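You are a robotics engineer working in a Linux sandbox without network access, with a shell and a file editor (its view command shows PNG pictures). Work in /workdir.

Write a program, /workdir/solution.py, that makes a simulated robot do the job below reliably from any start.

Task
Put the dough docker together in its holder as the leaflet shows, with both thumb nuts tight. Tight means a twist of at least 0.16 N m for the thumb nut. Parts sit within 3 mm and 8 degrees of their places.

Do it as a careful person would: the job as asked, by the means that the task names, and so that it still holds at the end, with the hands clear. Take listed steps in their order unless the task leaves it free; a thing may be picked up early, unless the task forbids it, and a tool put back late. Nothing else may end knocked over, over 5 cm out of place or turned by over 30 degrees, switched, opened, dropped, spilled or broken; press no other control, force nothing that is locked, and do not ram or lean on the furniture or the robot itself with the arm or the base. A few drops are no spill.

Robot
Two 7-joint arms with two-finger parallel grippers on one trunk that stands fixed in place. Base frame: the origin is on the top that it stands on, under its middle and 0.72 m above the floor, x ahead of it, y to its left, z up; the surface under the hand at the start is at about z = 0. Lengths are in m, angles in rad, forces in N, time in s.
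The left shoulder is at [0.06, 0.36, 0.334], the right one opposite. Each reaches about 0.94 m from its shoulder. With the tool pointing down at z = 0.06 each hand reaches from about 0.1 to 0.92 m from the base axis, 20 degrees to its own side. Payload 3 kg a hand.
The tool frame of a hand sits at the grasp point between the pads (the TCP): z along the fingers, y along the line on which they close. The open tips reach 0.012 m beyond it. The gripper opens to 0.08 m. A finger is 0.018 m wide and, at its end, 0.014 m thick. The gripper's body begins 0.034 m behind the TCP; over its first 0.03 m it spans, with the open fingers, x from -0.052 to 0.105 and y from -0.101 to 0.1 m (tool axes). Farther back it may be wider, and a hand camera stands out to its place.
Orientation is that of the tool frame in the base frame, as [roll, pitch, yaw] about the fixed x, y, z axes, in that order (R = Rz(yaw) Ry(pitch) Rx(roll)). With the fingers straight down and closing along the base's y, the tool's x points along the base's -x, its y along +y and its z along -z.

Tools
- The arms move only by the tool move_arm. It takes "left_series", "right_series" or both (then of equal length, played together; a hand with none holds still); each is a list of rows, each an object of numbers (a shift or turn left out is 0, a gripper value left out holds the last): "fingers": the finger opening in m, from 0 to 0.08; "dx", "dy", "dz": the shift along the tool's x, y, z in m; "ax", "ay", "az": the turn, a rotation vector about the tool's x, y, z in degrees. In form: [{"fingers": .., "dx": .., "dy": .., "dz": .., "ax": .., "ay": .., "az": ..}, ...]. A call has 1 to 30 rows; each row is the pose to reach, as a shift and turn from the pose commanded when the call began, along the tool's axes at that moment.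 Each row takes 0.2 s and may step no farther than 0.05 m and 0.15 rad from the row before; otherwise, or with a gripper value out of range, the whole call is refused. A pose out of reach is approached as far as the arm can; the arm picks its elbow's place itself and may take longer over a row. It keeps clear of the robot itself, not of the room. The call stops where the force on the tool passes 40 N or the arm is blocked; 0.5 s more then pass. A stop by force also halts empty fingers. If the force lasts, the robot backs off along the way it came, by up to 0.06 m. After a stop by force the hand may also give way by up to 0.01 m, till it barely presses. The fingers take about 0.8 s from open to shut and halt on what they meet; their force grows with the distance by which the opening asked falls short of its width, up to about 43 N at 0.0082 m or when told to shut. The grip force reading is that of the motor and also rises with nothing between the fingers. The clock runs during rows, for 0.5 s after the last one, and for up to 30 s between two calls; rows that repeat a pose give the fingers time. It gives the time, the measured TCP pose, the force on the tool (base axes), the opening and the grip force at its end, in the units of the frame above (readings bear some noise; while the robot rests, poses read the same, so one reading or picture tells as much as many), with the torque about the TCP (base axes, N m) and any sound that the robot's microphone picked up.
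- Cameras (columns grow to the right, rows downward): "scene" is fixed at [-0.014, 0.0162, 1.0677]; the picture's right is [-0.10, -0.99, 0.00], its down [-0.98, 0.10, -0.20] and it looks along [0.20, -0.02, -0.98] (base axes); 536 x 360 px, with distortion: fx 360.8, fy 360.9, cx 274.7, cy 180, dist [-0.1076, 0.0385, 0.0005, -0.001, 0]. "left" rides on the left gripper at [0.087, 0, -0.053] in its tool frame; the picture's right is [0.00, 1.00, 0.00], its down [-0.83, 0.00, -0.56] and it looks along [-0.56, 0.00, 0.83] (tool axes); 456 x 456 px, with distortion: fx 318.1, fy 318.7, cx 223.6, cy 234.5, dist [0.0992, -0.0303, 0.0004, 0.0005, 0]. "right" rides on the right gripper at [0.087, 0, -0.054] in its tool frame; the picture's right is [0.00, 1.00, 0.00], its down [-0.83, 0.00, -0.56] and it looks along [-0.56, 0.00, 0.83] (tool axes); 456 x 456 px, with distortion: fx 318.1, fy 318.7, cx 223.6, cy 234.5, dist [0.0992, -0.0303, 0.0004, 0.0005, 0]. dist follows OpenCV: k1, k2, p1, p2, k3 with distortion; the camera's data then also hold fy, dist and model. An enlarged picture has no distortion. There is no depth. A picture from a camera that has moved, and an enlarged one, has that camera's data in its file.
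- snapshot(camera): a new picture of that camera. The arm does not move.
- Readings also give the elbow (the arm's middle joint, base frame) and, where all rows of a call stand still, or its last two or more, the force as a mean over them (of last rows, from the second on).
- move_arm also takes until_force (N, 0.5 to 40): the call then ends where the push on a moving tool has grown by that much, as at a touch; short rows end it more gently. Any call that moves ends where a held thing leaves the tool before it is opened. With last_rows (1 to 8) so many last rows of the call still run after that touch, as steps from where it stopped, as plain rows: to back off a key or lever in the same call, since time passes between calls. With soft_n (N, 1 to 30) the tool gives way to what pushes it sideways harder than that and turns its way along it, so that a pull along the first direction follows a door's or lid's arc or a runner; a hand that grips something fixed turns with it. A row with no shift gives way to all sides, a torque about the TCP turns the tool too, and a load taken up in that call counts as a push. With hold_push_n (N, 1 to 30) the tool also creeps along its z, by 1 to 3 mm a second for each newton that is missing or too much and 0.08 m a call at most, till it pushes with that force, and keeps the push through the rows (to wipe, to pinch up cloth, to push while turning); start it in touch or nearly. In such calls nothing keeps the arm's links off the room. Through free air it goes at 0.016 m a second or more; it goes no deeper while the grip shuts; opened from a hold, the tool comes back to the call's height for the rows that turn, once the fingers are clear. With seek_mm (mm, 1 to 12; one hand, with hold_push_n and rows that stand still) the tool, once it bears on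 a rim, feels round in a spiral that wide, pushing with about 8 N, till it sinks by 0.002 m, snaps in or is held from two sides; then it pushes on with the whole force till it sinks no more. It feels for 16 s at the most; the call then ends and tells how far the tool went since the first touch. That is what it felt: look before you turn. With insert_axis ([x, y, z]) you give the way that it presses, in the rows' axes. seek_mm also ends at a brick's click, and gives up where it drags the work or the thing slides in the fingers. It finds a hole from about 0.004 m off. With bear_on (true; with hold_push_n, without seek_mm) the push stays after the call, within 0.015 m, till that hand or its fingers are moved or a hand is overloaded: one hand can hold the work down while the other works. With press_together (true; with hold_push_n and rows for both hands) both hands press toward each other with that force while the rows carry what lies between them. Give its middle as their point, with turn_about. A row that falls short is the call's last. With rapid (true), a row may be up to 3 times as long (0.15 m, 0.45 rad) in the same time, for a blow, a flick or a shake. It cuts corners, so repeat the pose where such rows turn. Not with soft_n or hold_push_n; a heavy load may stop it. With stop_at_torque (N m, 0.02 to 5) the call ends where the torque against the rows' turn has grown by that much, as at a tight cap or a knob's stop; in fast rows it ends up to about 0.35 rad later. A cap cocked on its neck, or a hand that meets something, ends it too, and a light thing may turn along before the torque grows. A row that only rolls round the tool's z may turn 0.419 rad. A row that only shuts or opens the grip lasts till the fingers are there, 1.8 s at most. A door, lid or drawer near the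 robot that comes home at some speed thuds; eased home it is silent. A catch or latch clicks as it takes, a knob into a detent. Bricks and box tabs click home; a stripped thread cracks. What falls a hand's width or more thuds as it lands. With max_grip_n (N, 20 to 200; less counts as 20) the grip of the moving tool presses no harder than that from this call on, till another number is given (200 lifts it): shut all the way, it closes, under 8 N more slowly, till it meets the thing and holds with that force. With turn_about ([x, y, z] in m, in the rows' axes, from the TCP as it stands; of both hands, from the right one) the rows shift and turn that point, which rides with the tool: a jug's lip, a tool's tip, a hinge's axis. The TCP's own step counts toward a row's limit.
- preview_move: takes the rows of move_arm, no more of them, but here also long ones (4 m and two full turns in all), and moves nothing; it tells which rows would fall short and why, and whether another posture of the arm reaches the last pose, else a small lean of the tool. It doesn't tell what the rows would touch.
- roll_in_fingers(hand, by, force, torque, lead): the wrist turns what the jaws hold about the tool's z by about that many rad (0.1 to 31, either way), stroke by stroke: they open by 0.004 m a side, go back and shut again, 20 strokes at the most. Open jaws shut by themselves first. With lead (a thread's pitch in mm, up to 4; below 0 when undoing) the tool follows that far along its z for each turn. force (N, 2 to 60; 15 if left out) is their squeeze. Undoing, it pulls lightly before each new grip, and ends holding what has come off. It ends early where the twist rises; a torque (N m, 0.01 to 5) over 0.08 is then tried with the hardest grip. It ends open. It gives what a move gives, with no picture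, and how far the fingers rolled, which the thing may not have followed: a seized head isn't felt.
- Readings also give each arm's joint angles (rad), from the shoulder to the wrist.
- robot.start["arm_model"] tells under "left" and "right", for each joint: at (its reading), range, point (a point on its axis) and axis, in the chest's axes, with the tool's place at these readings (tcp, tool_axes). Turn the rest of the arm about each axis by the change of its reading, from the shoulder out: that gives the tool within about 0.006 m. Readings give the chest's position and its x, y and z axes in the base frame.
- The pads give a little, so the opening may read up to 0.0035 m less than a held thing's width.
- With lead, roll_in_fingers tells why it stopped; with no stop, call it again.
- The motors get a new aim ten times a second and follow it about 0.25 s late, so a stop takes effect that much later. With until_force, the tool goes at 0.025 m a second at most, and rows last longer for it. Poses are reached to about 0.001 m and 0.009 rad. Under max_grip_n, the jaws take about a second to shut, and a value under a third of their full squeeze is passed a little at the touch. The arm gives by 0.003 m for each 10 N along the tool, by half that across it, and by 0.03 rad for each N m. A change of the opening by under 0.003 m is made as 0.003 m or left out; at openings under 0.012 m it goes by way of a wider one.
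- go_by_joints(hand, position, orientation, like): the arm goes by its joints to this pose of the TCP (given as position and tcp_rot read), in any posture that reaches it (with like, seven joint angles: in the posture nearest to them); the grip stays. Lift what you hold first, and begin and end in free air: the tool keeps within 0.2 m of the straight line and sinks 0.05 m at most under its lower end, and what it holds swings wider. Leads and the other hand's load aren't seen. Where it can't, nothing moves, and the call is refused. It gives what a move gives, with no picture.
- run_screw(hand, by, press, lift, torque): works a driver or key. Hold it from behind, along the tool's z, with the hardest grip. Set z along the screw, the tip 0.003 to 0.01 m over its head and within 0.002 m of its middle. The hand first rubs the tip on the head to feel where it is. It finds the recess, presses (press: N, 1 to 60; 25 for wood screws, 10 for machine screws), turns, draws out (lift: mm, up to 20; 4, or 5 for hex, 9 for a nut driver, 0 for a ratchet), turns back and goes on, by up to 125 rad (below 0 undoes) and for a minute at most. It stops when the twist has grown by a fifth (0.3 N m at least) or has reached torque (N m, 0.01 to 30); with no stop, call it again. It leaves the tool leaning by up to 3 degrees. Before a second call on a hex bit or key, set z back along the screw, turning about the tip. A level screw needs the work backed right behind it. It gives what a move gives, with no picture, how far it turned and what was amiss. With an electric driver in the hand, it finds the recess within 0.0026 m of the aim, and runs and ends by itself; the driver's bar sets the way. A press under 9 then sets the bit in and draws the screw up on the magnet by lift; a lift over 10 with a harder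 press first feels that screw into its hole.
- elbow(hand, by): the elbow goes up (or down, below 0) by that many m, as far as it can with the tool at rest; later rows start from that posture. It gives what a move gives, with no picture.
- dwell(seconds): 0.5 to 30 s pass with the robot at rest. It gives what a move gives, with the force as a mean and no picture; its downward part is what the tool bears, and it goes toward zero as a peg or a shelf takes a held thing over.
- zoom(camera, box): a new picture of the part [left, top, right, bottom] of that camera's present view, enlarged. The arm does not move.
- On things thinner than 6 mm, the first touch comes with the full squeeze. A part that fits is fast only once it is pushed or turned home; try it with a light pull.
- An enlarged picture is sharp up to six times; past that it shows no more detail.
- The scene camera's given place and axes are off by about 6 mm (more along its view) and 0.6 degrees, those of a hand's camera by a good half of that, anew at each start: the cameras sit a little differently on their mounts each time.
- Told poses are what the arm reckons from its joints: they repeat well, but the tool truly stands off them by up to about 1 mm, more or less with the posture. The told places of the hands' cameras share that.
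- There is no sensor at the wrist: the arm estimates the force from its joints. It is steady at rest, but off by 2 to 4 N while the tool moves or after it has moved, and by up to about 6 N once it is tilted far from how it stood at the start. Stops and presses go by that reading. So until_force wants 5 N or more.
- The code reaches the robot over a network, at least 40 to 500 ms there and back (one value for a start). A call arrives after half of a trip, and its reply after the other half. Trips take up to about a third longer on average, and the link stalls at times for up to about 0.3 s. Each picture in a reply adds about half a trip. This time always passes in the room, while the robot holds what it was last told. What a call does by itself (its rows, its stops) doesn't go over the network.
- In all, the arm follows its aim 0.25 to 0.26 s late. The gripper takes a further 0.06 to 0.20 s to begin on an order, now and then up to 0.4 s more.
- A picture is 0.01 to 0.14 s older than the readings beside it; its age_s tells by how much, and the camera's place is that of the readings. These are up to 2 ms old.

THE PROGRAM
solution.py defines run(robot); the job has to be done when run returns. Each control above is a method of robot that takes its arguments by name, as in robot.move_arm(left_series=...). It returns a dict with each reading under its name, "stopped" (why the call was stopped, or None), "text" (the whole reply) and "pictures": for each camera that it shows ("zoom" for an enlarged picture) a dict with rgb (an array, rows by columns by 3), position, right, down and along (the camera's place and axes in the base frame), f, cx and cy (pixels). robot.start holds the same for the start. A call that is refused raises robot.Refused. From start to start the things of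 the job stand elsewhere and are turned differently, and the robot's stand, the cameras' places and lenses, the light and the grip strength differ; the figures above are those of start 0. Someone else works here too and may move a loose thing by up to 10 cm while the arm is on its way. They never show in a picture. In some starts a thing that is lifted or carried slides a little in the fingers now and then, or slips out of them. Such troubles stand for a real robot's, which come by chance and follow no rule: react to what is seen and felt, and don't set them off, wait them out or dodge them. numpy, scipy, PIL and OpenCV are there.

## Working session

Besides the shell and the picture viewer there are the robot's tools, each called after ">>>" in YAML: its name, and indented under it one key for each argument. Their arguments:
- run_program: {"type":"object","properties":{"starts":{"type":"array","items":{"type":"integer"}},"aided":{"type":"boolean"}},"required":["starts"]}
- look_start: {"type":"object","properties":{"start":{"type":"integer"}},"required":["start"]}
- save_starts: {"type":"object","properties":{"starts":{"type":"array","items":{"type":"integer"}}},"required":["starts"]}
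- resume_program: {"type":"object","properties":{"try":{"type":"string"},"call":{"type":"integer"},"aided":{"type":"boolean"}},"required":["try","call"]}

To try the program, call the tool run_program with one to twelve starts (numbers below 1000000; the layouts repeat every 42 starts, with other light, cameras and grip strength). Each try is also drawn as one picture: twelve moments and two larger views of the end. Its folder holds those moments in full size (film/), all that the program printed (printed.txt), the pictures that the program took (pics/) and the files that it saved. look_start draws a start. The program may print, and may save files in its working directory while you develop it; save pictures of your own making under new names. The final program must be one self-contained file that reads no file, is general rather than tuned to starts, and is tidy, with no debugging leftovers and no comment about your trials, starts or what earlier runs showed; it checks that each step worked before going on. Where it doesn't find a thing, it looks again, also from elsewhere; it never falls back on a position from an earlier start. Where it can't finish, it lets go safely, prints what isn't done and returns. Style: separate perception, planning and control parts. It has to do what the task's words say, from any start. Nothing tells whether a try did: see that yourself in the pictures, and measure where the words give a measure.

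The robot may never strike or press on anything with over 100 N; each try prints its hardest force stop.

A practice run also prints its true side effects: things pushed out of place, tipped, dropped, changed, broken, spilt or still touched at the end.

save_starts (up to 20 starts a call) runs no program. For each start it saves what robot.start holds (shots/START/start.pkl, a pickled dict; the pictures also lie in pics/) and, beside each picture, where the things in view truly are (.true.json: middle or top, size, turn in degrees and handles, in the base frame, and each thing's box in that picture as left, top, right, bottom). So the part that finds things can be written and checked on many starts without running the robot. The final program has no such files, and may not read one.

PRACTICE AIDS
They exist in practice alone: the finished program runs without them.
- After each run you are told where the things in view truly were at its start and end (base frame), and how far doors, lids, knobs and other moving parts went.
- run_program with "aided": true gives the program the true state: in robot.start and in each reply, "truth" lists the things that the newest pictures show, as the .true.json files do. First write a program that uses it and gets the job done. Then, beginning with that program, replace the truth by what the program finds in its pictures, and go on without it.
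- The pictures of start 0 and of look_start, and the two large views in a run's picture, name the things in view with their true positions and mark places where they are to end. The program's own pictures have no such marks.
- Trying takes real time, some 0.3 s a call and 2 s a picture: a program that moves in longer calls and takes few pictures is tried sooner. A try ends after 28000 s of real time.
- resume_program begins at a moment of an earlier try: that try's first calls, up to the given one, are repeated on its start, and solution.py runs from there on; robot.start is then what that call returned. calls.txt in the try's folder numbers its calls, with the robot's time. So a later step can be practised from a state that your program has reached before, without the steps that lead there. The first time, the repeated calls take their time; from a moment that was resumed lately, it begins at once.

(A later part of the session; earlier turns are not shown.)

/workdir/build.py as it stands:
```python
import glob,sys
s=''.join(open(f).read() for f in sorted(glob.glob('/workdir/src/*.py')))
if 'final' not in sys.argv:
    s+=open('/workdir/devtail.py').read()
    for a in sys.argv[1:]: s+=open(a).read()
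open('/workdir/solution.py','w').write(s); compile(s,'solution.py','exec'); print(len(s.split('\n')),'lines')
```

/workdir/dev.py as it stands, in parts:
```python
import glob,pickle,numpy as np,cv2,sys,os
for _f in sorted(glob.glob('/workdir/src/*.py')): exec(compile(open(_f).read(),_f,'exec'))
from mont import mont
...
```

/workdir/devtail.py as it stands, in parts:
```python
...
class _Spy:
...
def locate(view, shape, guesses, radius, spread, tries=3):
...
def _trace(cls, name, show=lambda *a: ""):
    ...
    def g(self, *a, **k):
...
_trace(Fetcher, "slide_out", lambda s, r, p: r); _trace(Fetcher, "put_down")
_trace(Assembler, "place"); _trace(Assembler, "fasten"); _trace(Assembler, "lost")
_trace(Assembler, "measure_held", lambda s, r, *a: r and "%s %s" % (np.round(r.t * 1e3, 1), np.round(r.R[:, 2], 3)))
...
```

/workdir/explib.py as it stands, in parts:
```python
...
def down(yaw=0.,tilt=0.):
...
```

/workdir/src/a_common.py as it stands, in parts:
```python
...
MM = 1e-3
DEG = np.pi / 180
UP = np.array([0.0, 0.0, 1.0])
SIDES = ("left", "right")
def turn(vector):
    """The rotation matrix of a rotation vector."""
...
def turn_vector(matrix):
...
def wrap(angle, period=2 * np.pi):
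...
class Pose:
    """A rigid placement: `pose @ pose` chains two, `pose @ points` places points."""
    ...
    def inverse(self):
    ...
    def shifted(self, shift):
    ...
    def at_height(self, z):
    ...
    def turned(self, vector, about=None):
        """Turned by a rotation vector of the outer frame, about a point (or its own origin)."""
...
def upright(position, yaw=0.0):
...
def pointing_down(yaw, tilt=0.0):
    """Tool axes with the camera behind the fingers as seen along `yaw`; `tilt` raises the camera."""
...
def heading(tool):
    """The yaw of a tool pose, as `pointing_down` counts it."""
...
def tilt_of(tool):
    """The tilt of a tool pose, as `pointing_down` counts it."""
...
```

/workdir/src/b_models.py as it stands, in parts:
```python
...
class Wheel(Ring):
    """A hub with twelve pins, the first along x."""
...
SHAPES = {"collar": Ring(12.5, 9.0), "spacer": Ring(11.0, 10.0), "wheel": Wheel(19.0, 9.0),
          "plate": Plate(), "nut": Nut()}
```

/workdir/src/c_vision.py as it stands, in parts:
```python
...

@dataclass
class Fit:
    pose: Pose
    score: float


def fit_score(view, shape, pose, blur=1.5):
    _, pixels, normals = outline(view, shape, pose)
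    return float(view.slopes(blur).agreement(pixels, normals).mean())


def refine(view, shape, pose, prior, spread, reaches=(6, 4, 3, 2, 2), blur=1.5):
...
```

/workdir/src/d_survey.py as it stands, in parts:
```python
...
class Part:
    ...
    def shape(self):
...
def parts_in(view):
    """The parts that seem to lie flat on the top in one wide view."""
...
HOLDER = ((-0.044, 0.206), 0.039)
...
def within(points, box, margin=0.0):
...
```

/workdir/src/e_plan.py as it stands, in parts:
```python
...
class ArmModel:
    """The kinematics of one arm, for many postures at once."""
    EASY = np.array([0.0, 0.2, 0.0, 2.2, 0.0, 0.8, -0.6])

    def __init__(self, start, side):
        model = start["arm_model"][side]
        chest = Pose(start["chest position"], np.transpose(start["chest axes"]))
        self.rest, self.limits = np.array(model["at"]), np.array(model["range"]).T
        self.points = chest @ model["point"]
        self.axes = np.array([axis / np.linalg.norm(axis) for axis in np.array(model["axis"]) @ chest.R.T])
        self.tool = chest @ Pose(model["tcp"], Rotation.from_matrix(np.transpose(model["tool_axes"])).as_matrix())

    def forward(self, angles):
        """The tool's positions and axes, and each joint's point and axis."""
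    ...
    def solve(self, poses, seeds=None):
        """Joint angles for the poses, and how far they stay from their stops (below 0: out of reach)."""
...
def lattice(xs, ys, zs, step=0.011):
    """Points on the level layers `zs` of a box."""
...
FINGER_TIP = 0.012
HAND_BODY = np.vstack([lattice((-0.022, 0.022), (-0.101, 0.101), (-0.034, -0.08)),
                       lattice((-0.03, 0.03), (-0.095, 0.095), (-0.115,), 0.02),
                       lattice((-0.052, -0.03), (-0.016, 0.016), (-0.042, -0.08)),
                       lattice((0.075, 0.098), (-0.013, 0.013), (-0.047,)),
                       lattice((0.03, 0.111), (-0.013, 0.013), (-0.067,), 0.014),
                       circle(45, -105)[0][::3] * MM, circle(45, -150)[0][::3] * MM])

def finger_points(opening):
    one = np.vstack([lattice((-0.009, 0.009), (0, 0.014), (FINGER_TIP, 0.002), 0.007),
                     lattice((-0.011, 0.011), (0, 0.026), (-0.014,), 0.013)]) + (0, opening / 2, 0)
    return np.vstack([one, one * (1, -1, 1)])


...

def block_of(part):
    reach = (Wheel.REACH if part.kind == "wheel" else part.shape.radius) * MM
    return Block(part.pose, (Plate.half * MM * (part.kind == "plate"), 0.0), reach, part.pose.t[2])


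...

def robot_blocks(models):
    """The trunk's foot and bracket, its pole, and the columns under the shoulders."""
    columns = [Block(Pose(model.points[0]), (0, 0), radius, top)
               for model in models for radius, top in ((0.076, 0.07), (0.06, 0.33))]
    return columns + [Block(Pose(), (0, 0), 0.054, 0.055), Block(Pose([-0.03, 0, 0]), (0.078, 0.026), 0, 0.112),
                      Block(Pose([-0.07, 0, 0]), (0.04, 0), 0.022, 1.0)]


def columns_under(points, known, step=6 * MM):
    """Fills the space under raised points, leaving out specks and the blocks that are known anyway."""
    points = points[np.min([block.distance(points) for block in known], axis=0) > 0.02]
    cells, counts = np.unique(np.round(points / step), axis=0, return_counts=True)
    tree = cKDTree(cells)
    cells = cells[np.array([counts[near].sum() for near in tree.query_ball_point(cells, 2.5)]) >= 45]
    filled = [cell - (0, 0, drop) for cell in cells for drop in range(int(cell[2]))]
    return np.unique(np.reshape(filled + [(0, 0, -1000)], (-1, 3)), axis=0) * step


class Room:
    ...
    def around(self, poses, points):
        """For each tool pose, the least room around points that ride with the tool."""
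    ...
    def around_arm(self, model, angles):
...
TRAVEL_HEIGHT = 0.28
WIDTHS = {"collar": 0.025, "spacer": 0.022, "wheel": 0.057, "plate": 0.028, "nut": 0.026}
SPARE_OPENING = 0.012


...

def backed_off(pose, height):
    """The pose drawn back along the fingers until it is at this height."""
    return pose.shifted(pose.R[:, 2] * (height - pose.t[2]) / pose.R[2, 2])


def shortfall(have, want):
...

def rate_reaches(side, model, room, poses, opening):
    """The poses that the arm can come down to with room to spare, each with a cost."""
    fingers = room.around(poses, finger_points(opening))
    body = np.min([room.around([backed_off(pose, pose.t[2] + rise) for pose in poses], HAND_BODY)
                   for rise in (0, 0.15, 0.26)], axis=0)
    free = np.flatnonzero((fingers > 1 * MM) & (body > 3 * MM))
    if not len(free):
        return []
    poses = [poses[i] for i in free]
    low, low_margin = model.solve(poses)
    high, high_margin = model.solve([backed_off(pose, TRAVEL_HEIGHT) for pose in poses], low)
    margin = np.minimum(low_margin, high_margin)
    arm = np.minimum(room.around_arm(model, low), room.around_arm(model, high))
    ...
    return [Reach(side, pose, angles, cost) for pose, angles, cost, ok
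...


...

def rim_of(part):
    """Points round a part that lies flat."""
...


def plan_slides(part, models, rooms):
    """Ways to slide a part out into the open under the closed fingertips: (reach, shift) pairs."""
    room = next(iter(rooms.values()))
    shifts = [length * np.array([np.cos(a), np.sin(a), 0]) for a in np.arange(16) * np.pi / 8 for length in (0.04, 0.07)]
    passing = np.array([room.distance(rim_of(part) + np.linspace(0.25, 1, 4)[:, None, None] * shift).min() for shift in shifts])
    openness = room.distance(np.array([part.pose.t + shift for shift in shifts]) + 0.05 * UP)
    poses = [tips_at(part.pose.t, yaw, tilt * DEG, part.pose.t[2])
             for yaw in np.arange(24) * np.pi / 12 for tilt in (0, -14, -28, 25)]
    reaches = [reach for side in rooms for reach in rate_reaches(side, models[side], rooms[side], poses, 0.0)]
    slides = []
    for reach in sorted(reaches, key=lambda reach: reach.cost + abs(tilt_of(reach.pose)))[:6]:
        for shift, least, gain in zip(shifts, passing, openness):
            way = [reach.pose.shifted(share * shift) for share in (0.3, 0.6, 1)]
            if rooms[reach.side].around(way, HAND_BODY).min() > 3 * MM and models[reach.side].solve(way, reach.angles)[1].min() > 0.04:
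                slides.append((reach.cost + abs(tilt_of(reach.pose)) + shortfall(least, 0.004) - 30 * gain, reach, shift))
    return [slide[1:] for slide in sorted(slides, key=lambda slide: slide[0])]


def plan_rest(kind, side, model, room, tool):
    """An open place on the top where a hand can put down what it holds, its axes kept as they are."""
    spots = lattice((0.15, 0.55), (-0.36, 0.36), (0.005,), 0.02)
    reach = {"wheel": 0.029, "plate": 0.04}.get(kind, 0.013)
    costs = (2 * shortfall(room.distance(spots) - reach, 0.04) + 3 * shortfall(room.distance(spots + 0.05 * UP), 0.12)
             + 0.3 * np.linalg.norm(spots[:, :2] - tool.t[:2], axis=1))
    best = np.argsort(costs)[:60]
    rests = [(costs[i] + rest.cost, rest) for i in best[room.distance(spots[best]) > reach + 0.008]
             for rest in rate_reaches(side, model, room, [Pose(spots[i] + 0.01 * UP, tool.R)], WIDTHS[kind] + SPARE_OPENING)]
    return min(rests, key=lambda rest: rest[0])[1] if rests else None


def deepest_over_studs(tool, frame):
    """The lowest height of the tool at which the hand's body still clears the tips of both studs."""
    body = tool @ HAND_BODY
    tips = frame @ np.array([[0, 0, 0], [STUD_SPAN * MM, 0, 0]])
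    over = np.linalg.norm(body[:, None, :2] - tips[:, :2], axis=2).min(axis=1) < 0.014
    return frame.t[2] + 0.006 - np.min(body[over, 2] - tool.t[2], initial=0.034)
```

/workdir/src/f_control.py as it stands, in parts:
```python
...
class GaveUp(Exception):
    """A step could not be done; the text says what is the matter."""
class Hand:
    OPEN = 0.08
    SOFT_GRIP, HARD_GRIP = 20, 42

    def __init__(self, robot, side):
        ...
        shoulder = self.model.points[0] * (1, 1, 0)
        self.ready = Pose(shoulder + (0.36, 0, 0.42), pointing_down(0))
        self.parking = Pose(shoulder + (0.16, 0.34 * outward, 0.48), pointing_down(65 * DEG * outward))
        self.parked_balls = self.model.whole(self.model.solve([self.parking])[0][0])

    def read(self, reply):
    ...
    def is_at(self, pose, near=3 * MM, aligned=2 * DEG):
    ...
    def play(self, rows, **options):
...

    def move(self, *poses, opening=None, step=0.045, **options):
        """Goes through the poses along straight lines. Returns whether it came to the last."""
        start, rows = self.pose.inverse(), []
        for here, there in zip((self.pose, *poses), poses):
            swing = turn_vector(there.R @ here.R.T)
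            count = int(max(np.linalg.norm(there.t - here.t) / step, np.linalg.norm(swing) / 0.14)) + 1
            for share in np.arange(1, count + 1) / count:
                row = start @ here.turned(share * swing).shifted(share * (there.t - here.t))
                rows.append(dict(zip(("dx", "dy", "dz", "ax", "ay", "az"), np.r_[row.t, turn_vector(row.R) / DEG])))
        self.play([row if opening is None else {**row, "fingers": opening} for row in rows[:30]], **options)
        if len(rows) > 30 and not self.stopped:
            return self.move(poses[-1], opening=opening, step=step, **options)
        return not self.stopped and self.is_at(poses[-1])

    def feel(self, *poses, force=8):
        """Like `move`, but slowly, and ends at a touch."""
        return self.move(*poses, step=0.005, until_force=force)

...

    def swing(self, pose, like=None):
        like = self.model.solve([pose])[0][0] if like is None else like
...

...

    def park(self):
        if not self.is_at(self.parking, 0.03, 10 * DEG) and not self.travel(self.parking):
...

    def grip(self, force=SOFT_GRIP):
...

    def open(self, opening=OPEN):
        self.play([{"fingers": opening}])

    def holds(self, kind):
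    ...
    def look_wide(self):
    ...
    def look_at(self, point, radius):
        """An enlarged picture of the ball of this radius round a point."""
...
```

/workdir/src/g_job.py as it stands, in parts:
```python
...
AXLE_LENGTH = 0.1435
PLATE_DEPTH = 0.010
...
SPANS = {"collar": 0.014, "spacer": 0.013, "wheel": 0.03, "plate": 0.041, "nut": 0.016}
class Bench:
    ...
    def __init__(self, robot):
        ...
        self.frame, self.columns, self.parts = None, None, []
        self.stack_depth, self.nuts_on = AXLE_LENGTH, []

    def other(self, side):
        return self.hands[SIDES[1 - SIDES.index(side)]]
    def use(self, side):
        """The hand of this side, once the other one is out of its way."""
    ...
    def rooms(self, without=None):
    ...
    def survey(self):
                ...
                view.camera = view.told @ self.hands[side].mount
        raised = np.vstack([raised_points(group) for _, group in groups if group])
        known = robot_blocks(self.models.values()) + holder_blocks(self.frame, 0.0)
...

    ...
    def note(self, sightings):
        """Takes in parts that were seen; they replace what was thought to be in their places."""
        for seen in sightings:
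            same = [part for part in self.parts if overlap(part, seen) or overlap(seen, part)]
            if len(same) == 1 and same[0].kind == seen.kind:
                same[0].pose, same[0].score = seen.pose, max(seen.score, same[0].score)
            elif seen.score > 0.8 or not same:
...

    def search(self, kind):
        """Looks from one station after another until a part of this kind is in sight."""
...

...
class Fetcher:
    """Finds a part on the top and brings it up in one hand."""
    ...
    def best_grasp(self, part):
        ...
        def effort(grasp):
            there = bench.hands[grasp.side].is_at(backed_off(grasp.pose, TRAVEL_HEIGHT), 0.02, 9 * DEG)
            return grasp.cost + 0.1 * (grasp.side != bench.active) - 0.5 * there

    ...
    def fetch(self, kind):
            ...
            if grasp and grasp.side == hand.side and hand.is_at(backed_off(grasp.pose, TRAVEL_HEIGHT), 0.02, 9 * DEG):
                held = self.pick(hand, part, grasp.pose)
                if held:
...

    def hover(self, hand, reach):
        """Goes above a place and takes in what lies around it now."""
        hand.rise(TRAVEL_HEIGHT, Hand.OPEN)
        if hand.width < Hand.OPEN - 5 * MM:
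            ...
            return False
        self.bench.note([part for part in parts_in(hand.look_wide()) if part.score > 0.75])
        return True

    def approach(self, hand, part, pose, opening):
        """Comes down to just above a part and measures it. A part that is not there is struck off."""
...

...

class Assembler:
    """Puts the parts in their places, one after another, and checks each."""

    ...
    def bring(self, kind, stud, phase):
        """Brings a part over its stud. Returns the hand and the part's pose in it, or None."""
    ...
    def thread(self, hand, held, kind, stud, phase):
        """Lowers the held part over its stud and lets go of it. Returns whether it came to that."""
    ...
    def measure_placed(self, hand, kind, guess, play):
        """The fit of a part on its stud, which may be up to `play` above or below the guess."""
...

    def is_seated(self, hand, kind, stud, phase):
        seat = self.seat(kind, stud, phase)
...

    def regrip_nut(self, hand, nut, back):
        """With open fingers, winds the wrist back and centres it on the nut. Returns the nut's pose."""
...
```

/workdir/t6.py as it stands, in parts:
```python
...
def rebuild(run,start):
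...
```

```bash
cd /workdir; cat > ed.py <<'E'
def sub(p,a,b,n=1):
    p='/workdir/'+p if '/' in p or p.startswith('dev') else __import__('glob').glob('/workdir/src/%s*.py'%p)[0]
    s=open(p).read(); assert s.count(a)>=1,('missing',a[:60]); assert n==0 or s.count(a)==n,('count',s.count(a),a[:60]); open(p,'w').write(s.replace(a,b))
def between(p,a,b,new):
    p=__import__('glob').glob('/workdir/src/%s*.py'%p)[0]
    s=open(p).read(); i=s.index(a); j=s.index(b,i+1) if b else len(s); open(p,'w').write(s[:i]+new+s[j:])
E
python3 - <<'E'
from ed import *
sub('e','''    EASY = np.array([0.0, 0.2, 0.0, 2.2, 0.0, 0.8, -0.6])
''','''    EASY = np.array([0.0, 0.2, 0.0, 2.2, 0.0, 0.8, -0.6])
    ELBOW_SWING = 0.9
''')
sub('e','''        self.points = chest @ model["point"]''','''        self.limits[:, 2] = -self.ELBOW_SWING, self.ELBOW_SWING
        self.points = chest @ model["point"]''')
between('e','def finger_points','def block_of','''def finger_points(opening, width):
    """Points on all that the fingers sweep as they close from this opening to this width."""
    one = np.vstack([lattice((-0.009, 0.009), (width / 2, opening / 2 + 0.014), (FINGER_TIP, 0.002), 0.007),
                     lattice((-0.011, 0.011), (width / 2, opening / 2 + 0.026), (-0.014,), 0.013)])
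    return np.vstack([one, one * (1, -1, 1)])


@dataclass
class Block:
    """An upright box with rounded corners."""
    pose: Pose
    half: tuple
    radius: float
    top: float
    bottom: float = -1.0

    def distance(self, points):
        local = np.abs((points[..., :2] - self.pose.t[:2]) @ turn(self.pose.yaw * UP)[:2, :2])
        beside = np.linalg.norm(np.maximum(local - self.half, 0), axis=-1) - self.radius
        above = np.maximum(points[..., 2] - self.top, self.bottom - points[..., 2])
        return np.hypot(np.maximum(beside, 0), np.maximum(above, 0)) + np.minimum(np.maximum(beside, above), 0)


''')
between('e','def robot_blocks','def columns_under','''def robot_blocks(models):
    """The columns under the shoulders, and the trunk's foot, neck, bracket and pole."""
    columns = [Block(Pose(model.points[0]), (0, 0), radius, top)
               for model in models for radius, top in ((0.076, 0.07), (0.06, 0.33))]
    return columns + [Block(Pose(), (0, 0), 0.051, 0.052), Block(Pose([-0.035, 0, 0]), (0.072, 0.03), 0, 0.09),
                      Block(Pose(), (0.069, 0.022), 0.004, 0.11, 0.088), Block(Pose([-0.05, 0, 0]), (0.05, 0), 0.022, 1.0)]


''')
between('e','@dataclass\nclass Reach','def backed_off','''@dataclass
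class Reach:
    """A tool pose near the top, with the posture in which the arm comes to rest above it."""
    side: str
    pose: Pose
    opening: float
    angles: np.ndarray
    cost: float


''')
between('e','def rate_reaches','def rim_of','''def rate_reaches(side, model, room, poses, opening, width):
    """The poses that the arm can come down to, and close its fingers at, with room to spare."""
    fingers = room.around(poses, finger_points(opening, width))
    body = np.full(len(poses), room.FAR)
    free = np.flatnonzero(fingers > 1 * MM)
    for rise in (0, 0.025, 0.06, 0.15, 0.26):
        if len(free):
            raised = [backed_off(poses[i], poses[i].t[2] + rise) for i in free]
            body[free] = np.minimum(body[free], room.around(raised, HAND_BODY))
            free = free[body[free] > 3 * MM]
    if not len(free):
        return []
    poses = [poses[i] for i in free]
    low, low_margin = model.solve(poses)
    high, high_margin = model.solve([backed_off(pose, TRAVEL_HEIGHT) for pose in poses], low)
    margin = np.minimum(low_margin, high_margin)
    arm = np.minimum(room.around_arm(model, low), room.around_arm(model, high))
    stretch = np.array([np.linalg.norm((pose.t - model.points[0])[:2]) for pose in poses])
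    costs = (shortfall(fingers[free], 0.008) + 2 * shortfall(body[free], 0.025) + 2 * shortfall(arm, 0.03)
             + 1.5 * shortfall(margin, 0.35) + 2 * np.maximum(0, stretch - 0.55)
             + 0.06 * np.abs([heading(pose) for pose in poses]))
    return [Reach(side, pose, opening, angles, cost) for pose, angles, cost, ok
            in zip(poses, high, costs, (margin > 0.04) & (arm > 0)) if ok]


def tips_at(point, yaw, tilt, height, aside=0.0):
    """The tool pose whose fingertips have a point this far aside, and their lowest edge at this height."""
    R = pointing_down(yaw, tilt)
    on_pad = np.array([0.008 * min(0, np.sin(tilt)), aside, 0.008])
    return Pose(point - R @ on_pad, R).at_height(height + FINGER_TIP * np.cos(tilt) + 0.009 * abs(np.sin(tilt)))


def follow(tool, part, before):
    """A tool pose that was planned for a part at the pose `before`, moved along with the part."""
    spin = wrap(part.pose.yaw - before.yaw) if len(part.shape.yaws) > 1 else 0.0
    return tool.turned(spin * UP, before.t).shifted((part.pose.t - before.t) * (1, 1, 0))


def grasp_yaws(part):
    """A wheel is taken by two pins on each side, and the plate across its width."""
    if part.kind == "wheel":
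        return part.pose.yaw + (np.arange(12) + 0.5) * Wheel.PITCH
    if part.kind == "plate":
        return part.pose.yaw + np.arange(2) * np.pi
    return np.arange(24) * np.pi / 12


def plan_grasps(part, models, rooms):
    """Ways to take a part. Where an upright hand is cramped, it tilts, or it stands aside with its
    fingers wide open, so that they sweep the part to their middle as they close."""
    width, height = WIDTHS[part.kind], 0.005 if part.kind == "nut" else 0.0015
    sweep = (WIDEST - width - SPARE_OPENING) / 2
    grasps = []
    for tilts, aside, extra in (((0,), 0, 0.0), ((14,), 0, 0.35), ((0, 14), sweep, 0.6),
                                ((-25, -18, -10, 30), 0, 0.9), ((-25, -18, -10), sweep, 1.2)):
        if not any(grasp.cost < extra for grasp in grasps):
            poses = [tips_at(part.pose.t, yaw, tilt * DEG, height, offset)
                     for yaw in grasp_yaws(part) for tilt in tilts for offset in {-aside, aside}]
            for side in rooms:
                for grasp in rate_reaches(side, models[side], rooms[side], poses, width + SPARE_OPENING + 2 * aside, width):
                    grasp.cost += extra + 0.4 * abs(tilt_of(grasp.pose))
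                    grasps.append(grasp)
    return grasps


''')
between('e','def plan_slides','def deepest_over','''def plan_slides(part, models, rooms):
    """Ways to slide a part out into the open under both fingertips or one: (reach, shift) pairs."""
    room = next(iter(rooms.values()))
    shifts = [length * np.array([np.cos(a), np.sin(a), 0]) for a in np.arange(16) * np.pi / 8 for length in (0.04, 0.07)]
    passing = np.array([room.distance(rim_of(part) + np.linspace(0.25, 1, 4)[:, None, None] * shift).min() for shift in shifts])
    openness = room.distance(np.array([part.pose.t + shift for shift in shifts]) + 0.05 * UP)
    reaches = []
    for opening, aside in ((0.0, 0.0), (WIDEST, WIDEST / 2 + 0.007)):
        poses = [tips_at(part.pose.t, yaw, tilt * DEG, part.pose.t[2], offset)
                 for yaw in np.arange(24) * np.pi / 12 for tilt in (0, -14, -28, 25) for offset in {-aside, aside}]
        reaches += [reach for side in rooms for reach in rate_reaches(side, models[side], rooms[side], poses, opening, opening)]
    slides = []
    for reach in sorted(reaches, key=lambda reach: reach.cost + abs(tilt_of(reach.pose)))[:6]:
        room, fingers = rooms[reach.side], finger_points(reach.opening, reach.opening)
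        ends = models[reach.side].solve([reach.pose.shifted(shift) for shift in shifts], reach.angles)[1]
        for shift, least, gain, margin in zip(shifts, passing, openness, ends):
            way = [reach.pose.shifted(share * shift) for share in (0.25, 0.5, 0.75, 1)]
            if margin > 0.04 and room.around(way, HAND_BODY).min() > 3 * MM and room.around(way, fingers).min() > 1 * MM:
                slides.append((reach.cost + abs(tilt_of(reach.pose)) + shortfall(least, 0.004) - 30 * gain, reach, shift))
    return [slide[1:] for slide in sorted(slides, key=lambda slide: slide[0])]


def plan_rest(kind, side, model, room, tilt):
    """An open place on the top where a hand with this tilt can put down what it holds."""
    spots = lattice((0.15, 0.55), (-0.36, 0.36), (0.005,), 0.02)
    reach = {"wheel": 0.029, "plate": 0.04}.get(kind, 0.013)
    costs = (2 * shortfall(room.distance(spots) - reach, 0.04) + 3 * shortfall(room.distance(spots + 0.05 * UP), 0.12)
             + 0.3 * np.abs(spots[:, 1]))
    best = np.argsort(costs)[:30]
    poses = [Pose(spots[i] + 0.01 * UP, pointing_down(yaw, tilt))
             for i in best[room.distance(spots[best]) > reach + 0.008] for yaw in np.arange(4) * np.pi / 2]
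    rests = rate_reaches(side, model, room, poses, WIDTHS[kind] + SPARE_OPENING, 0.0) if poses else []
    return min(rests, key=lambda rest: rest.cost, default=None)


def plan_nudge(wheel, seat, side, model, room):
    """Tool poses that bring a corner of the closed fingertips between two pins and turn the wheel to its seat."""
    error = wrap(wheel.yaw - seat.yaw, Wheel.PITCH)

    def wedge(gap, corner, radius, off):
        R = pointing_down(gap + np.pi - corner * np.pi / 4, -12 * DEG)
        point = wheel.at_height(seat.t[2] - 4 * MM).t + radius * np.array([np.cos(gap + off), np.sin(gap + off), 0])
        return Pose(point - R @ (-0.009, corner * 0.014, FINGER_TIP - 2.5 * MM), R)

    ways = []
    for gap in seat.yaw + (np.arange(12) + 0.5) * Wheel.PITCH:
        for corner in (-1, 1):
            way = [wedge(gap, corner, *stop) for stop in ((0.037, error), (0.026, error), (0.0235, -0.15 * error), (0.037, 0))]
            reaches = rate_reaches(side, model, room, way[:3], 0.0, 0.0)
            if len(reaches) == 3:
                ways.append((max(reach.cost for reach in reaches), reaches[0], way))
    return min(ways, key=lambda way: way[0])[1:] if ways else None


''')
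sub('e','SPARE_OPENING = 0.012\n','WIDEST, SPARE_OPENING = 0.08, 0.012\n')

# control
sub('f','    OPEN = 0.08\n','')
sub('f','opening=OPEN','opening=WIDEST')
sub('g','Hand.OPEN','WIDEST',0)
sub('f','''        self.ready = Pose(shoulder + (0.36, 0, 0.42), pointing_down(0))
''','')
between('f','    def move(self','    def feel','''    def move(self, *poses, opening=None, step=0.045, **options):
        """Goes through the poses along straight lines. Returns whether it came to the last."""
        way = []
        for here, there in zip((self.pose, *poses), poses):
            swing = turn_vector(there.R @ here.R.T)
            count = int(max(np.linalg.norm(there.t - here.t) / step, np.linalg.norm(swing) / 0.14)) + 1
            way += [here.turned(share * swing).shifted(share * (there.t - here.t)) for share in np.arange(1, count + 1) / count]
        fingers = {} if opening is None else {"fingers": opening}
        for first in range(0, len(way), 30):
            rows = [self.pose.inverse() @ pose for pose in way[first:first + 30]]
            self.play([dict(zip(("dx", "dy", "dz", "ax", "ay", "az"), np.r_[row.t, turn_vector(row.R) / DEG]), **fingers)
                       for row in rows], **options)
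            if self.stopped or not self.is_at(way[first:first + 30][-1], 4 * MM):
                return False
        return True

''')
between('f','    def swing(self','    def park','''    def swing(self, pose, like):
        try:
            self.read(self.robot.go_by_joints(hand=self.side, position=pose.t.tolist(), like=like.tolist(),
                                              orientation=Rotation.from_matrix(pose.R).as_euler("xyz").tolist()))
        except self.robot.Refused:
            return False
        return True

    def travel(self, pose, like=None):
        """Goes high over the top to a pose, in stages if need be. Returns whether it is there."""
        self.rise(TRAVEL_HEIGHT)
        like = self.model.solve([pose])[0][0] if like is None else like
        if not self.swing(pose, like):
            postures = np.linspace(self.angles, like, 5)[1:-1]
            stages = [Pose(t, R).at_height(max(t[2], TRAVEL_HEIGHT)) for t, R in zip(*self.model.forward(postures)[:2])]
            for stage, posture in zip([*stages, pose], [*postures, like]):
                if not self.swing(stage, posture) and not self.move(stage):
                    break
        return self.is_at(pose, 0.01, 5 * DEG)

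''')

# job
sub('g','''        self.stack_depth, self.nuts_on = AXLE_LENGTH, []
''','''        self.stack_depth, self.nuts_on = AXLE_LENGTH, []
        self.strain = {}
''')
sub('g','''        raised = np.vstack(''','''        at_axle = Pose(self.frame.t, pointing_down(0)).at_height(0.135)
        self.strain = {side: float(shortfall(model.solve([at_axle])[1][0], 0.2)) for side, model in self.models.items()}
        raised = np.vstack(''')
sub('g','''        for seen in sightings:
''','''        for seen in sightings:
            if within(self.frame.inverse() @ seen.pose.t, HOLDER):
                continue
''')
sub('g','return grasp.cost + 0.1 * (grasp.side != bench.active) - 0.5 * there','return grasp.cost + bench.strain[grasp.side] + 0.1 * (grasp.side != bench.active) - 0.5 * there')
sub('g','held = self.pick(hand, part, grasp.pose)','held = self.pick(hand, part, grasp)')
between('g','    def approach(self','class Assembler','''    def approach(self, hand, part, reach):
        """Comes down to just above a part, measures it, and returns the reach's pose corrected for that.

        A part that is not there is struck off.
        """
        before, above = part.pose, backed_off(reach.pose, reach.pose.t[2] + 0.03)
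        if (hand.move(backed_off(above, TRAVEL_HEIGHT - 0.04), above, opening=reach.opening)
                or hand.is_at(above, 0.01, 5 * DEG)):
            view = hand.look_at(before.t, SPANS[part.kind] + 0.008)
            guesses = [before.turned(yaw * DEG * UP) for yaw in ((-5, 0, 5) if len(part.shape.yaws) > 1 else (0,))]
            fit = locate(view, part.shape, guesses, 0.008, (0.01, 0.01, 0.001, 0.01, 0.01, 0.1))
            if fit.score > 0.55 * part.shape.usual_score and abs(fit.pose.t[2] - part.shape.height * MM) < 3 * MM:
                part.pose = fit.pose
                return follow(reach.pose, part, before)
        self.bench.parts.remove(part)
        hand.rise(TRAVEL_HEIGHT, WIDEST)
        self.bench.glance(hand)
        return None

    def pick(self, hand, part, grasp):
        pose = self.approach(hand, part, grasp)
        if pose is None:
            return None
        hand.feel(backed_off(pose, pose.t[2] + 0.022), pose)
        if hand.is_at(pose, 2.5 * MM):
            hand.grip()
            if hand.holds(part.kind):
                self.bench.parts.remove(part)
                held = hand.pose.inverse() @ part.pose
                return held.shifted((0, -held.t[1], 0))
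            hand.open(grasp.opening)
        hand.rise(TRAVEL_HEIGHT)
        return None

    def slide_out(self, part):
        """Draws a part that the fingers have no room to take out into the open, pressing on its face."""
        bench = self.bench
        for reach, shift in plan_slides(part, bench.models, bench.rooms(part))[:1]:
            hand, planned = bench.use(reach.side), part.pose
            if not self.hover(hand, reach):
                return False
            if part not in bench.parts or np.linalg.norm(part.pose.t - planned.t) > 5 * MM:
                return True
            part.pose = planned
            pose = self.approach(hand, part, reach)
            if pose is not None:
                hand.feel(pose.shifted(0.015 * UP), pose.shifted(-3 * MM * UP), force=6)
                pressed = hand.pose.at_height(pose.t[2] - 2 * MM)
                hand.move(pressed, pressed.shifted(shift), step=0.008)
                hand.rise(TRAVEL_HEIGHT)
                hand.open()
                part.pose, part.score = part.pose.shifted(shift), 0.76
                bench.glance(hand)
            return True
        return False

    def put_down(self, hand, kind, held):
        """Lays what a hand holds on an open place, from where it can be taken afresh."""
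        bench, up = self.bench, held.R[:, 2]
        tilt = np.clip(np.arctan2(up[0], -up[2]), -25 * DEG, 40 * DEG)
        rest = plan_rest(kind, hand.side, hand.model, bench.rooms()[hand.side], tilt)
        if rest is None or not hand.travel(backed_off(rest.pose, TRAVEL_HEIGHT), rest.angles):
            raise GaveUp(f"there is no room to put down the {kind}")
        if hand.holds(kind):
            hand.move(backed_off(rest.pose, 0.05))
            hand.feel(backed_off(rest.pose, 0.0145), force=6)
            lying = hand.pose @ held
            bench.parts.append(Part(kind, upright([*lying.t[:2], SHAPES[kind].height * MM], lying.yaw), 0.76))
        hand.open(rest.opening)
        hand.rise(TRAVEL_HEIGHT, WIDEST)


''')
sub('g','self.bench.note([part for part in parts_in(hand.look_wide()) if part.score > 0.75])','self.bench.glance(hand)',0)
sub('g','''    def search(self, kind):''','''    def glance(self, hand):
        self.note([part for part in parts_in(hand.look_wide()) if part.score > 0.75])

    def search(self, kind):''')
between('g','    def is_seated','    def regrip_nut','''    def inspect(self, hand, kind, seat):
        """The pose of a part that was put on, once it is seen to have gone all the way down."""
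        hand.rise(self.bench.frame.t[2] + 0.05, WIDEST)
        fit = self.measure_placed(hand, kind, seat, 3 * MM)
        if fit.score < 0.45 * SHAPES[kind].usual_score or abs(fit.pose.t[2] - seat.t[2]) > 2 * MM:
            raise GaveUp(f"the {kind} does not sit in its place")
        return fit.pose

    def stagger(self, hand, wheel, seat):
        """Turns a wheel on the axle until its pins point as the leaflet shows."""
        bench = self.bench
        for _ in range(5):
            if abs(wrap(wheel.yaw - seat.yaw, Wheel.PITCH)) < 3.5 * DEG:
                return
            nudge = plan_nudge(wheel, seat, hand.side, hand.model, bench.rooms()[hand.side])
            if nudge is None or not hand.travel(backed_off(nudge[0].pose, TRAVEL_HEIGHT), nudge[0].angles):
                hand = bench.use(bench.other(hand.side).side)
                continue
            way = nudge[1]
            hand.move(backed_off(way[0], way[0].t[2] + 0.02), opening=0.0)
            if hand.feel(way[0]):
                hand.feel(*way[1:3], force=6)
                hand.move(way[3], step=0.005)
            hand.rise(bench.frame.t[2] + 0.05)
            hand.open()
            wheel = self.inspect(hand, "wheel", seat)
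        if abs(wrap(wheel.yaw - seat.yaw, Wheel.PITCH)) > 7 * DEG:
            raise GaveUp("a wheel's pins could not be turned to their place")

    def place(self, kind, phase=0.0):
        bench = self.bench
        for _ in range(8):
            brought = self.bring(kind, 0, phase)
            if brought and self.thread(*brought, kind, 0, phase):
                hand, seat = brought[0], self.seat(kind, 0, phase)
                placed = self.inspect(hand, kind, seat)
                if kind == "wheel":
                    self.stagger(hand, placed, seat)
                bench.stack_depth = PLATE_DEPTH if kind == "plate" else bench.stack_depth - SHAPES[kind].height * MM
                return
        raise GaveUp(f"the {kind} could not be put in its place")

''')
sub('devtail.py','_trace(Assembler, "place");','_trace(Assembler, "stagger"); _trace(Assembler, "place");')
E
cat > hook_phase.py <<'E'

_thread0 = Assembler.thread
def _thread(self, hand, held, kind, stud, phase):
    if kind == "wheel":
        _N[0] += 1; phase += [12, -10, 6, -14, 9, -6][(_N[0] - 1) % 6] * DEG
    return _thread0(self, hand, held, kind, stud, phase)
Assembler.thread = _thread
E
cat > t8.py <<'E'
from t6 import *
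import time
def tp(p): return "%s h%.0f t%.0f"%(np.round(p.t*1e3).astype(int).tolist(),heading(p)/DEG,tilt_of(p)/DEG)
for run,s in (('015_start0',0),('015_start17',17)):
    os.remove('runs/%s/bench.pkl'%run); b=rebuild(run,s); b.strain={'left':0,'right':0}; F=Fetcher(b)
    for part in b.parts:
        if part.score<0.75: continue
        t=time.time(); g=F.best_grasp(part)
        if g is None or g.cost>0.6: print(part.kind,np.round(part.pose.t[:2],3),g and (g.side,tp(g.pose),g.opening,round(g.cost,2)),'%.1fs'%(time.time()-t))
        if g is None or g.cost>2.0:
            t=time.time(); sl=plan_slides(part,b.models,b.rooms(part)); print('   slide',[(r.side,tp(r.pose),r.opening,round(r.cost,2),np.round(sh,2)) for r,sh in sl[:1]],'%.1fs'%(time.time()-t))
    for depth in (0.1345,0.1155,0.0965,0.0395):
        b.stack_depth=depth; seat=Assembler(b).seat('wheel',0,0); t=time.time()
        for side in SIDES:
            n=plan_nudge(seat.turned(0.2*UP),seat,side,b.models[side],b.rooms()[side]); print(depth,side,n and (tp(n[0].pose),round(n[0].cost,2)),'%.1fs'%(time.time()-t))
E
python3 t8.py
```

```text
spacer [ 0.227 -0.338] ('left', '[231, -337, 16] h15 t30', 0.034, np.float64(1.46)) 13.0s
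spacer [0.371 0.076] ('right', '[350, 88, 16] h-105 t-25', 0.08, np.float64(2.3)) 1.5s
   slide [('right', '[327, 95, 25] h-105 t-28', 0.08, np.float64(0.11), array([0.03, 0.06, 0.  ]))] 5.0s
spacer [0.13 0.14] ('right', '[130, 140, 14] h-15 t0', 0.034, np.float64(0.64)) 1.7s
collar [ 0.133 -0.079] ('right', '[135, -79, 15] h-0 t14', 0.037000000000000005, np.float64(0.74)) 5.2s
spacer [0.093 0.059] ('right', '[95, 59, 15] h-0 t14', 0.034, np.float64(0.85)) 1.2s
wheel [0.242 0.291] ('right', '[242, 286, 16] h83 t-18', 0.069, np.float64(1.66)) 0.6s
wheel [0.135 0.244] ('right', '[136, 238, 15] h-16 t14', 0.08, np.float64(1.16)) 0.6s
0.1345 left ('[189, 55, 42] h-0 t-12', np.float64(1.15)) 0.8s
0.1345 right ('[189, 55, 42] h-0 t-12', np.float64(0.54)) 1.7s
0.1155 left ('[181, -3, 61] h-30 t-12', np.float64(0.82)) 0.9s
0.1155 right ('[189, 55, 61] h-0 t-12', np.float64(0.45)) 1.9s
0.0965 left ('[181, -3, 80] h-30 t-12', np.float64(0.83)) 1.0s
0.0965 right ('[189, 55, 80] h-0 t-12', np.float64(0.43)) 2.0s
0.0395 left ('[196, -21, 137] h90 t-12', np.float64(0.35)) 1.1s
0.0395 right ('[189, 55, 137] h-0 t-12', np.float64(0.03)) 2.2s
plate [ 0.36  -0.031] ('left', '[371, -48, 15] h-143 t14', 0.08000000000000002, np.float64(1.08)) 0.7s
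spacer [0.281 0.173] ('right', '[279, 174, 15] h150 t14', 0.034, np.float64(0.66)) 1.9s
collar [ 0.478 -0.039] ('right', '[473, -60, 14] h-15 t0', 0.08, np.float64(1.26)) 2.3s
wheel [0.065 0.166] ('right', '[69, 164, 16] h-23 t30', 0.069, np.float64(1.13)) 1.6s
nut [0.089 0.001] ('right', '[108, -9, 20] h-135 t-25', 0.08000000000000002, np.float64(2.38)) 3.5s
   slide [('right', '[104, 46, 31] h-15 t25', 0.08, np.float64(0.24), array([0.05, 0.05, 0.  ]))] 9.2s
0.1345 left ('[249, 26, 43] h-0 t-12', np.float64(0.62)) 0.9s
0.1345 right ('[239, 105, 43] h-0 t-12', np.float64(0.43)) 1.9s
0.1155 left ('[249, 26, 62] h-0 t-12', np.float64(0.6)) 0.9s
0.1155 right ('[239, 105, 62] h-0 t-12', np.float64(0.43)) 1.8s
0.0965 left ('[249, 26, 81] h-0 t-12', np.float64(0.61)) 0.9s
0.0965 right ('[239, 105, 81] h-0 t-12', np.float64(0.43)) 1.9s
0.0395 left ('[249, 26, 138] h-0 t-12', np.float64(0.45)) 1.0s
0.0395 right ('[239, 105, 138] h-0 t-12', np.float64(0.0)) 2.0s
```

```bash
cd /workdir; python3 - <<'E'
from ed import *
sub('e','''            for side in rooms:
                for grasp in rate_reaches(side, models[side], rooms[side], poses, width + SPARE_OPENING + 2 * aside, width):''','''            opening = WIDEST if aside else width + SPARE_OPENING
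            for side in rooms:
                for grasp in rate_reaches(side, models[side], rooms[side], poses, opening, width):''')
E
python3 build.py hook_phase.py
```

```text
1689 lines
```

>>> run_program:
  starts: [0,17]
  aided: true

```text
start 0: the program ran to its end; ended at 569 s after 346 calls; force stops 0; side effects: docker wheel is still touched; picture: runs/016_start0/film.png
truly, at the start (base frame, m): brass collar middle [0.154, 0.058, 0.005], turned 38.0 degrees; pin wheel middle [0.239, 0.174, 0.005], turned 106.0 degrees; red spacer middle [0.131, 0.14, 0.005], turned -85.0 degrees; pin wheel middle [0.136, 0.244, 0.005], turned 179.0 degrees; red spacer middle [0.372, 0.076, 0.005], turned 97.0 degrees; pin wheel middle [0.326, 0.142, 0.005], turned -2.0 degrees; red spacer middle [0.409, -0.275, 0.005], turned 20.0 degrees; pin wheel middle [0.407, -0.135, 0.005], turned 64.0 degrees; red spacer middle [0.094, 0.059, 0.005], turned 17.0 degrees; pin wheel middle [0.463, 0.122, 0.005], turned -86.0 degrees; red spacer middle [0.227, -0.338, 0.005], turned -142.0 degrees; pin wheel middle [0.243, 0.29, 0.005], turned 68.0 degrees; brass collar middle [0.134, -0.079, 0.005], turned 123.0 degrees; side plate middle [0.315, -0.106, 0.005], turned 147.0 degrees; thumb nut middle [0.193, -0.187, 0.008], turned -100.0 degrees; thumb nut middle [0.251, -0.089, 0.008], turned -168.0 degrees
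truly, at the end (base frame, m): pin wheel middle [0.136, 0.244, 0.005], turned 179.0 degrees; red spacer middle [0.23, 0.02, 0.098], turned -157.0 degrees; pin wheel middle [0.23, 0.021, 0.089], turned 16.0 degrees; pin wheel middle [0.232, 0.2, 0.268], turned 46.0 degrees; side plate middle [0.315, -0.106, 0.005], turned 147.0 degrees; docker frame middle [0.323, 0.02, 0.086], turned -90.0 degrees; chilli jar middle [0.205, 0.37, 0.043], turned -92.0 degrees; garlic jar middle [0.29, 0.37, 0.043], turned -88.0 degrees; oil cruet middle [0.375, 0.37, 0.063], turned -85.0 degrees; parmesan jar middle [0.205, 0.455, 0.043], turned -84.0 degrees; oregano jar middle [0.29, 0.455, 0.043], turned -96.0 degrees; vinegar cruet middle [0.375, 0.455, 0.063], turned -94.0 degrees
the collar slipped out of the right hand
the wheel slipped out of the right hand
Not done, because there is no room to put down the wheel. Still to be put on: wheel, spacer, wheel, collar, plate, nut, nut.

start 17: the program ran to its end; ended at 1051 s after 593 calls; force stops 0; side effects: none; picture: runs/016_start17/film.png
truly, at the start (base frame, m): brass collar middle [0.112, 0.065, 0.005], turned 176.0 degrees; pin wheel middle [0.418, 0.277, 0.005], turned 76.0 degrees; red spacer middle [0.262, -0.071, 0.005], turned -143.0 degrees; pin wheel middle [0.274, 0.298, 0.005], turned 133.0 degrees; red spacer middle [0.34, -0.22, 0.005], turned 121.0 degrees; pin wheel middle [0.358, 0.184, 0.005], turned -97.0 degrees; red spacer middle [0.399, -0.128, 0.005], turned 35.0 degrees; pin wheel middle [0.529, 0.213, 0.005], turned 71.0 degrees; red spacer middle [0.451, -0.14, 0.005], turned -17.0 degrees; pin wheel middle [0.177, -0.012, 0.005], turned 147.0 degrees; red spacer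 middle [0.282, 0.173, 0.005], turned -145.0 degrees; pin wheel middle [0.065, 0.165, 0.005], turned 23.0 degrees; brass collar middle [0.48, -0.038, 0.005], turned 137.0 degrees; side plate middle [0.362, -0.031, 0.005], turned 128.0 degrees; thumb nut middle [0.087, 0.001, 0.008], turned -29.0 degrees; thumb nut middle [0.248, -0.124, 0.008], turned 46.0 degrees
truly, at the end (base frame, m): pin wheel middle [0.28, 0.071, 0.089], turned 16.0 degrees; pin wheel middle [0.279, 0.071, 0.108], turned 91.0 degrees; pin wheel middle [0.279, 0.071, 0.126], turned 41.0 degrees; brass collar middle [0.279, 0.071, 0.135], turned 156.0 degrees; side plate middle [0.305, 0.07, 0.148], turned -91.0 degrees; thumb nut middle [0.279, 0.071, 0.161], turned -59.0 degrees; docker frame middle [0.373, 0.07, 0.086], turned -90.0 degrees; docker leaflet middle [0.611, -0.108, 0.12], turned -89.0 degrees; oil cruet middle [0.425, 0.42, 0.063], turned -85.0 degrees
nut tight with 0.27 N m
Not done, because the nut took a twist of only -0.02 N m. Still to be put on: nut.
```

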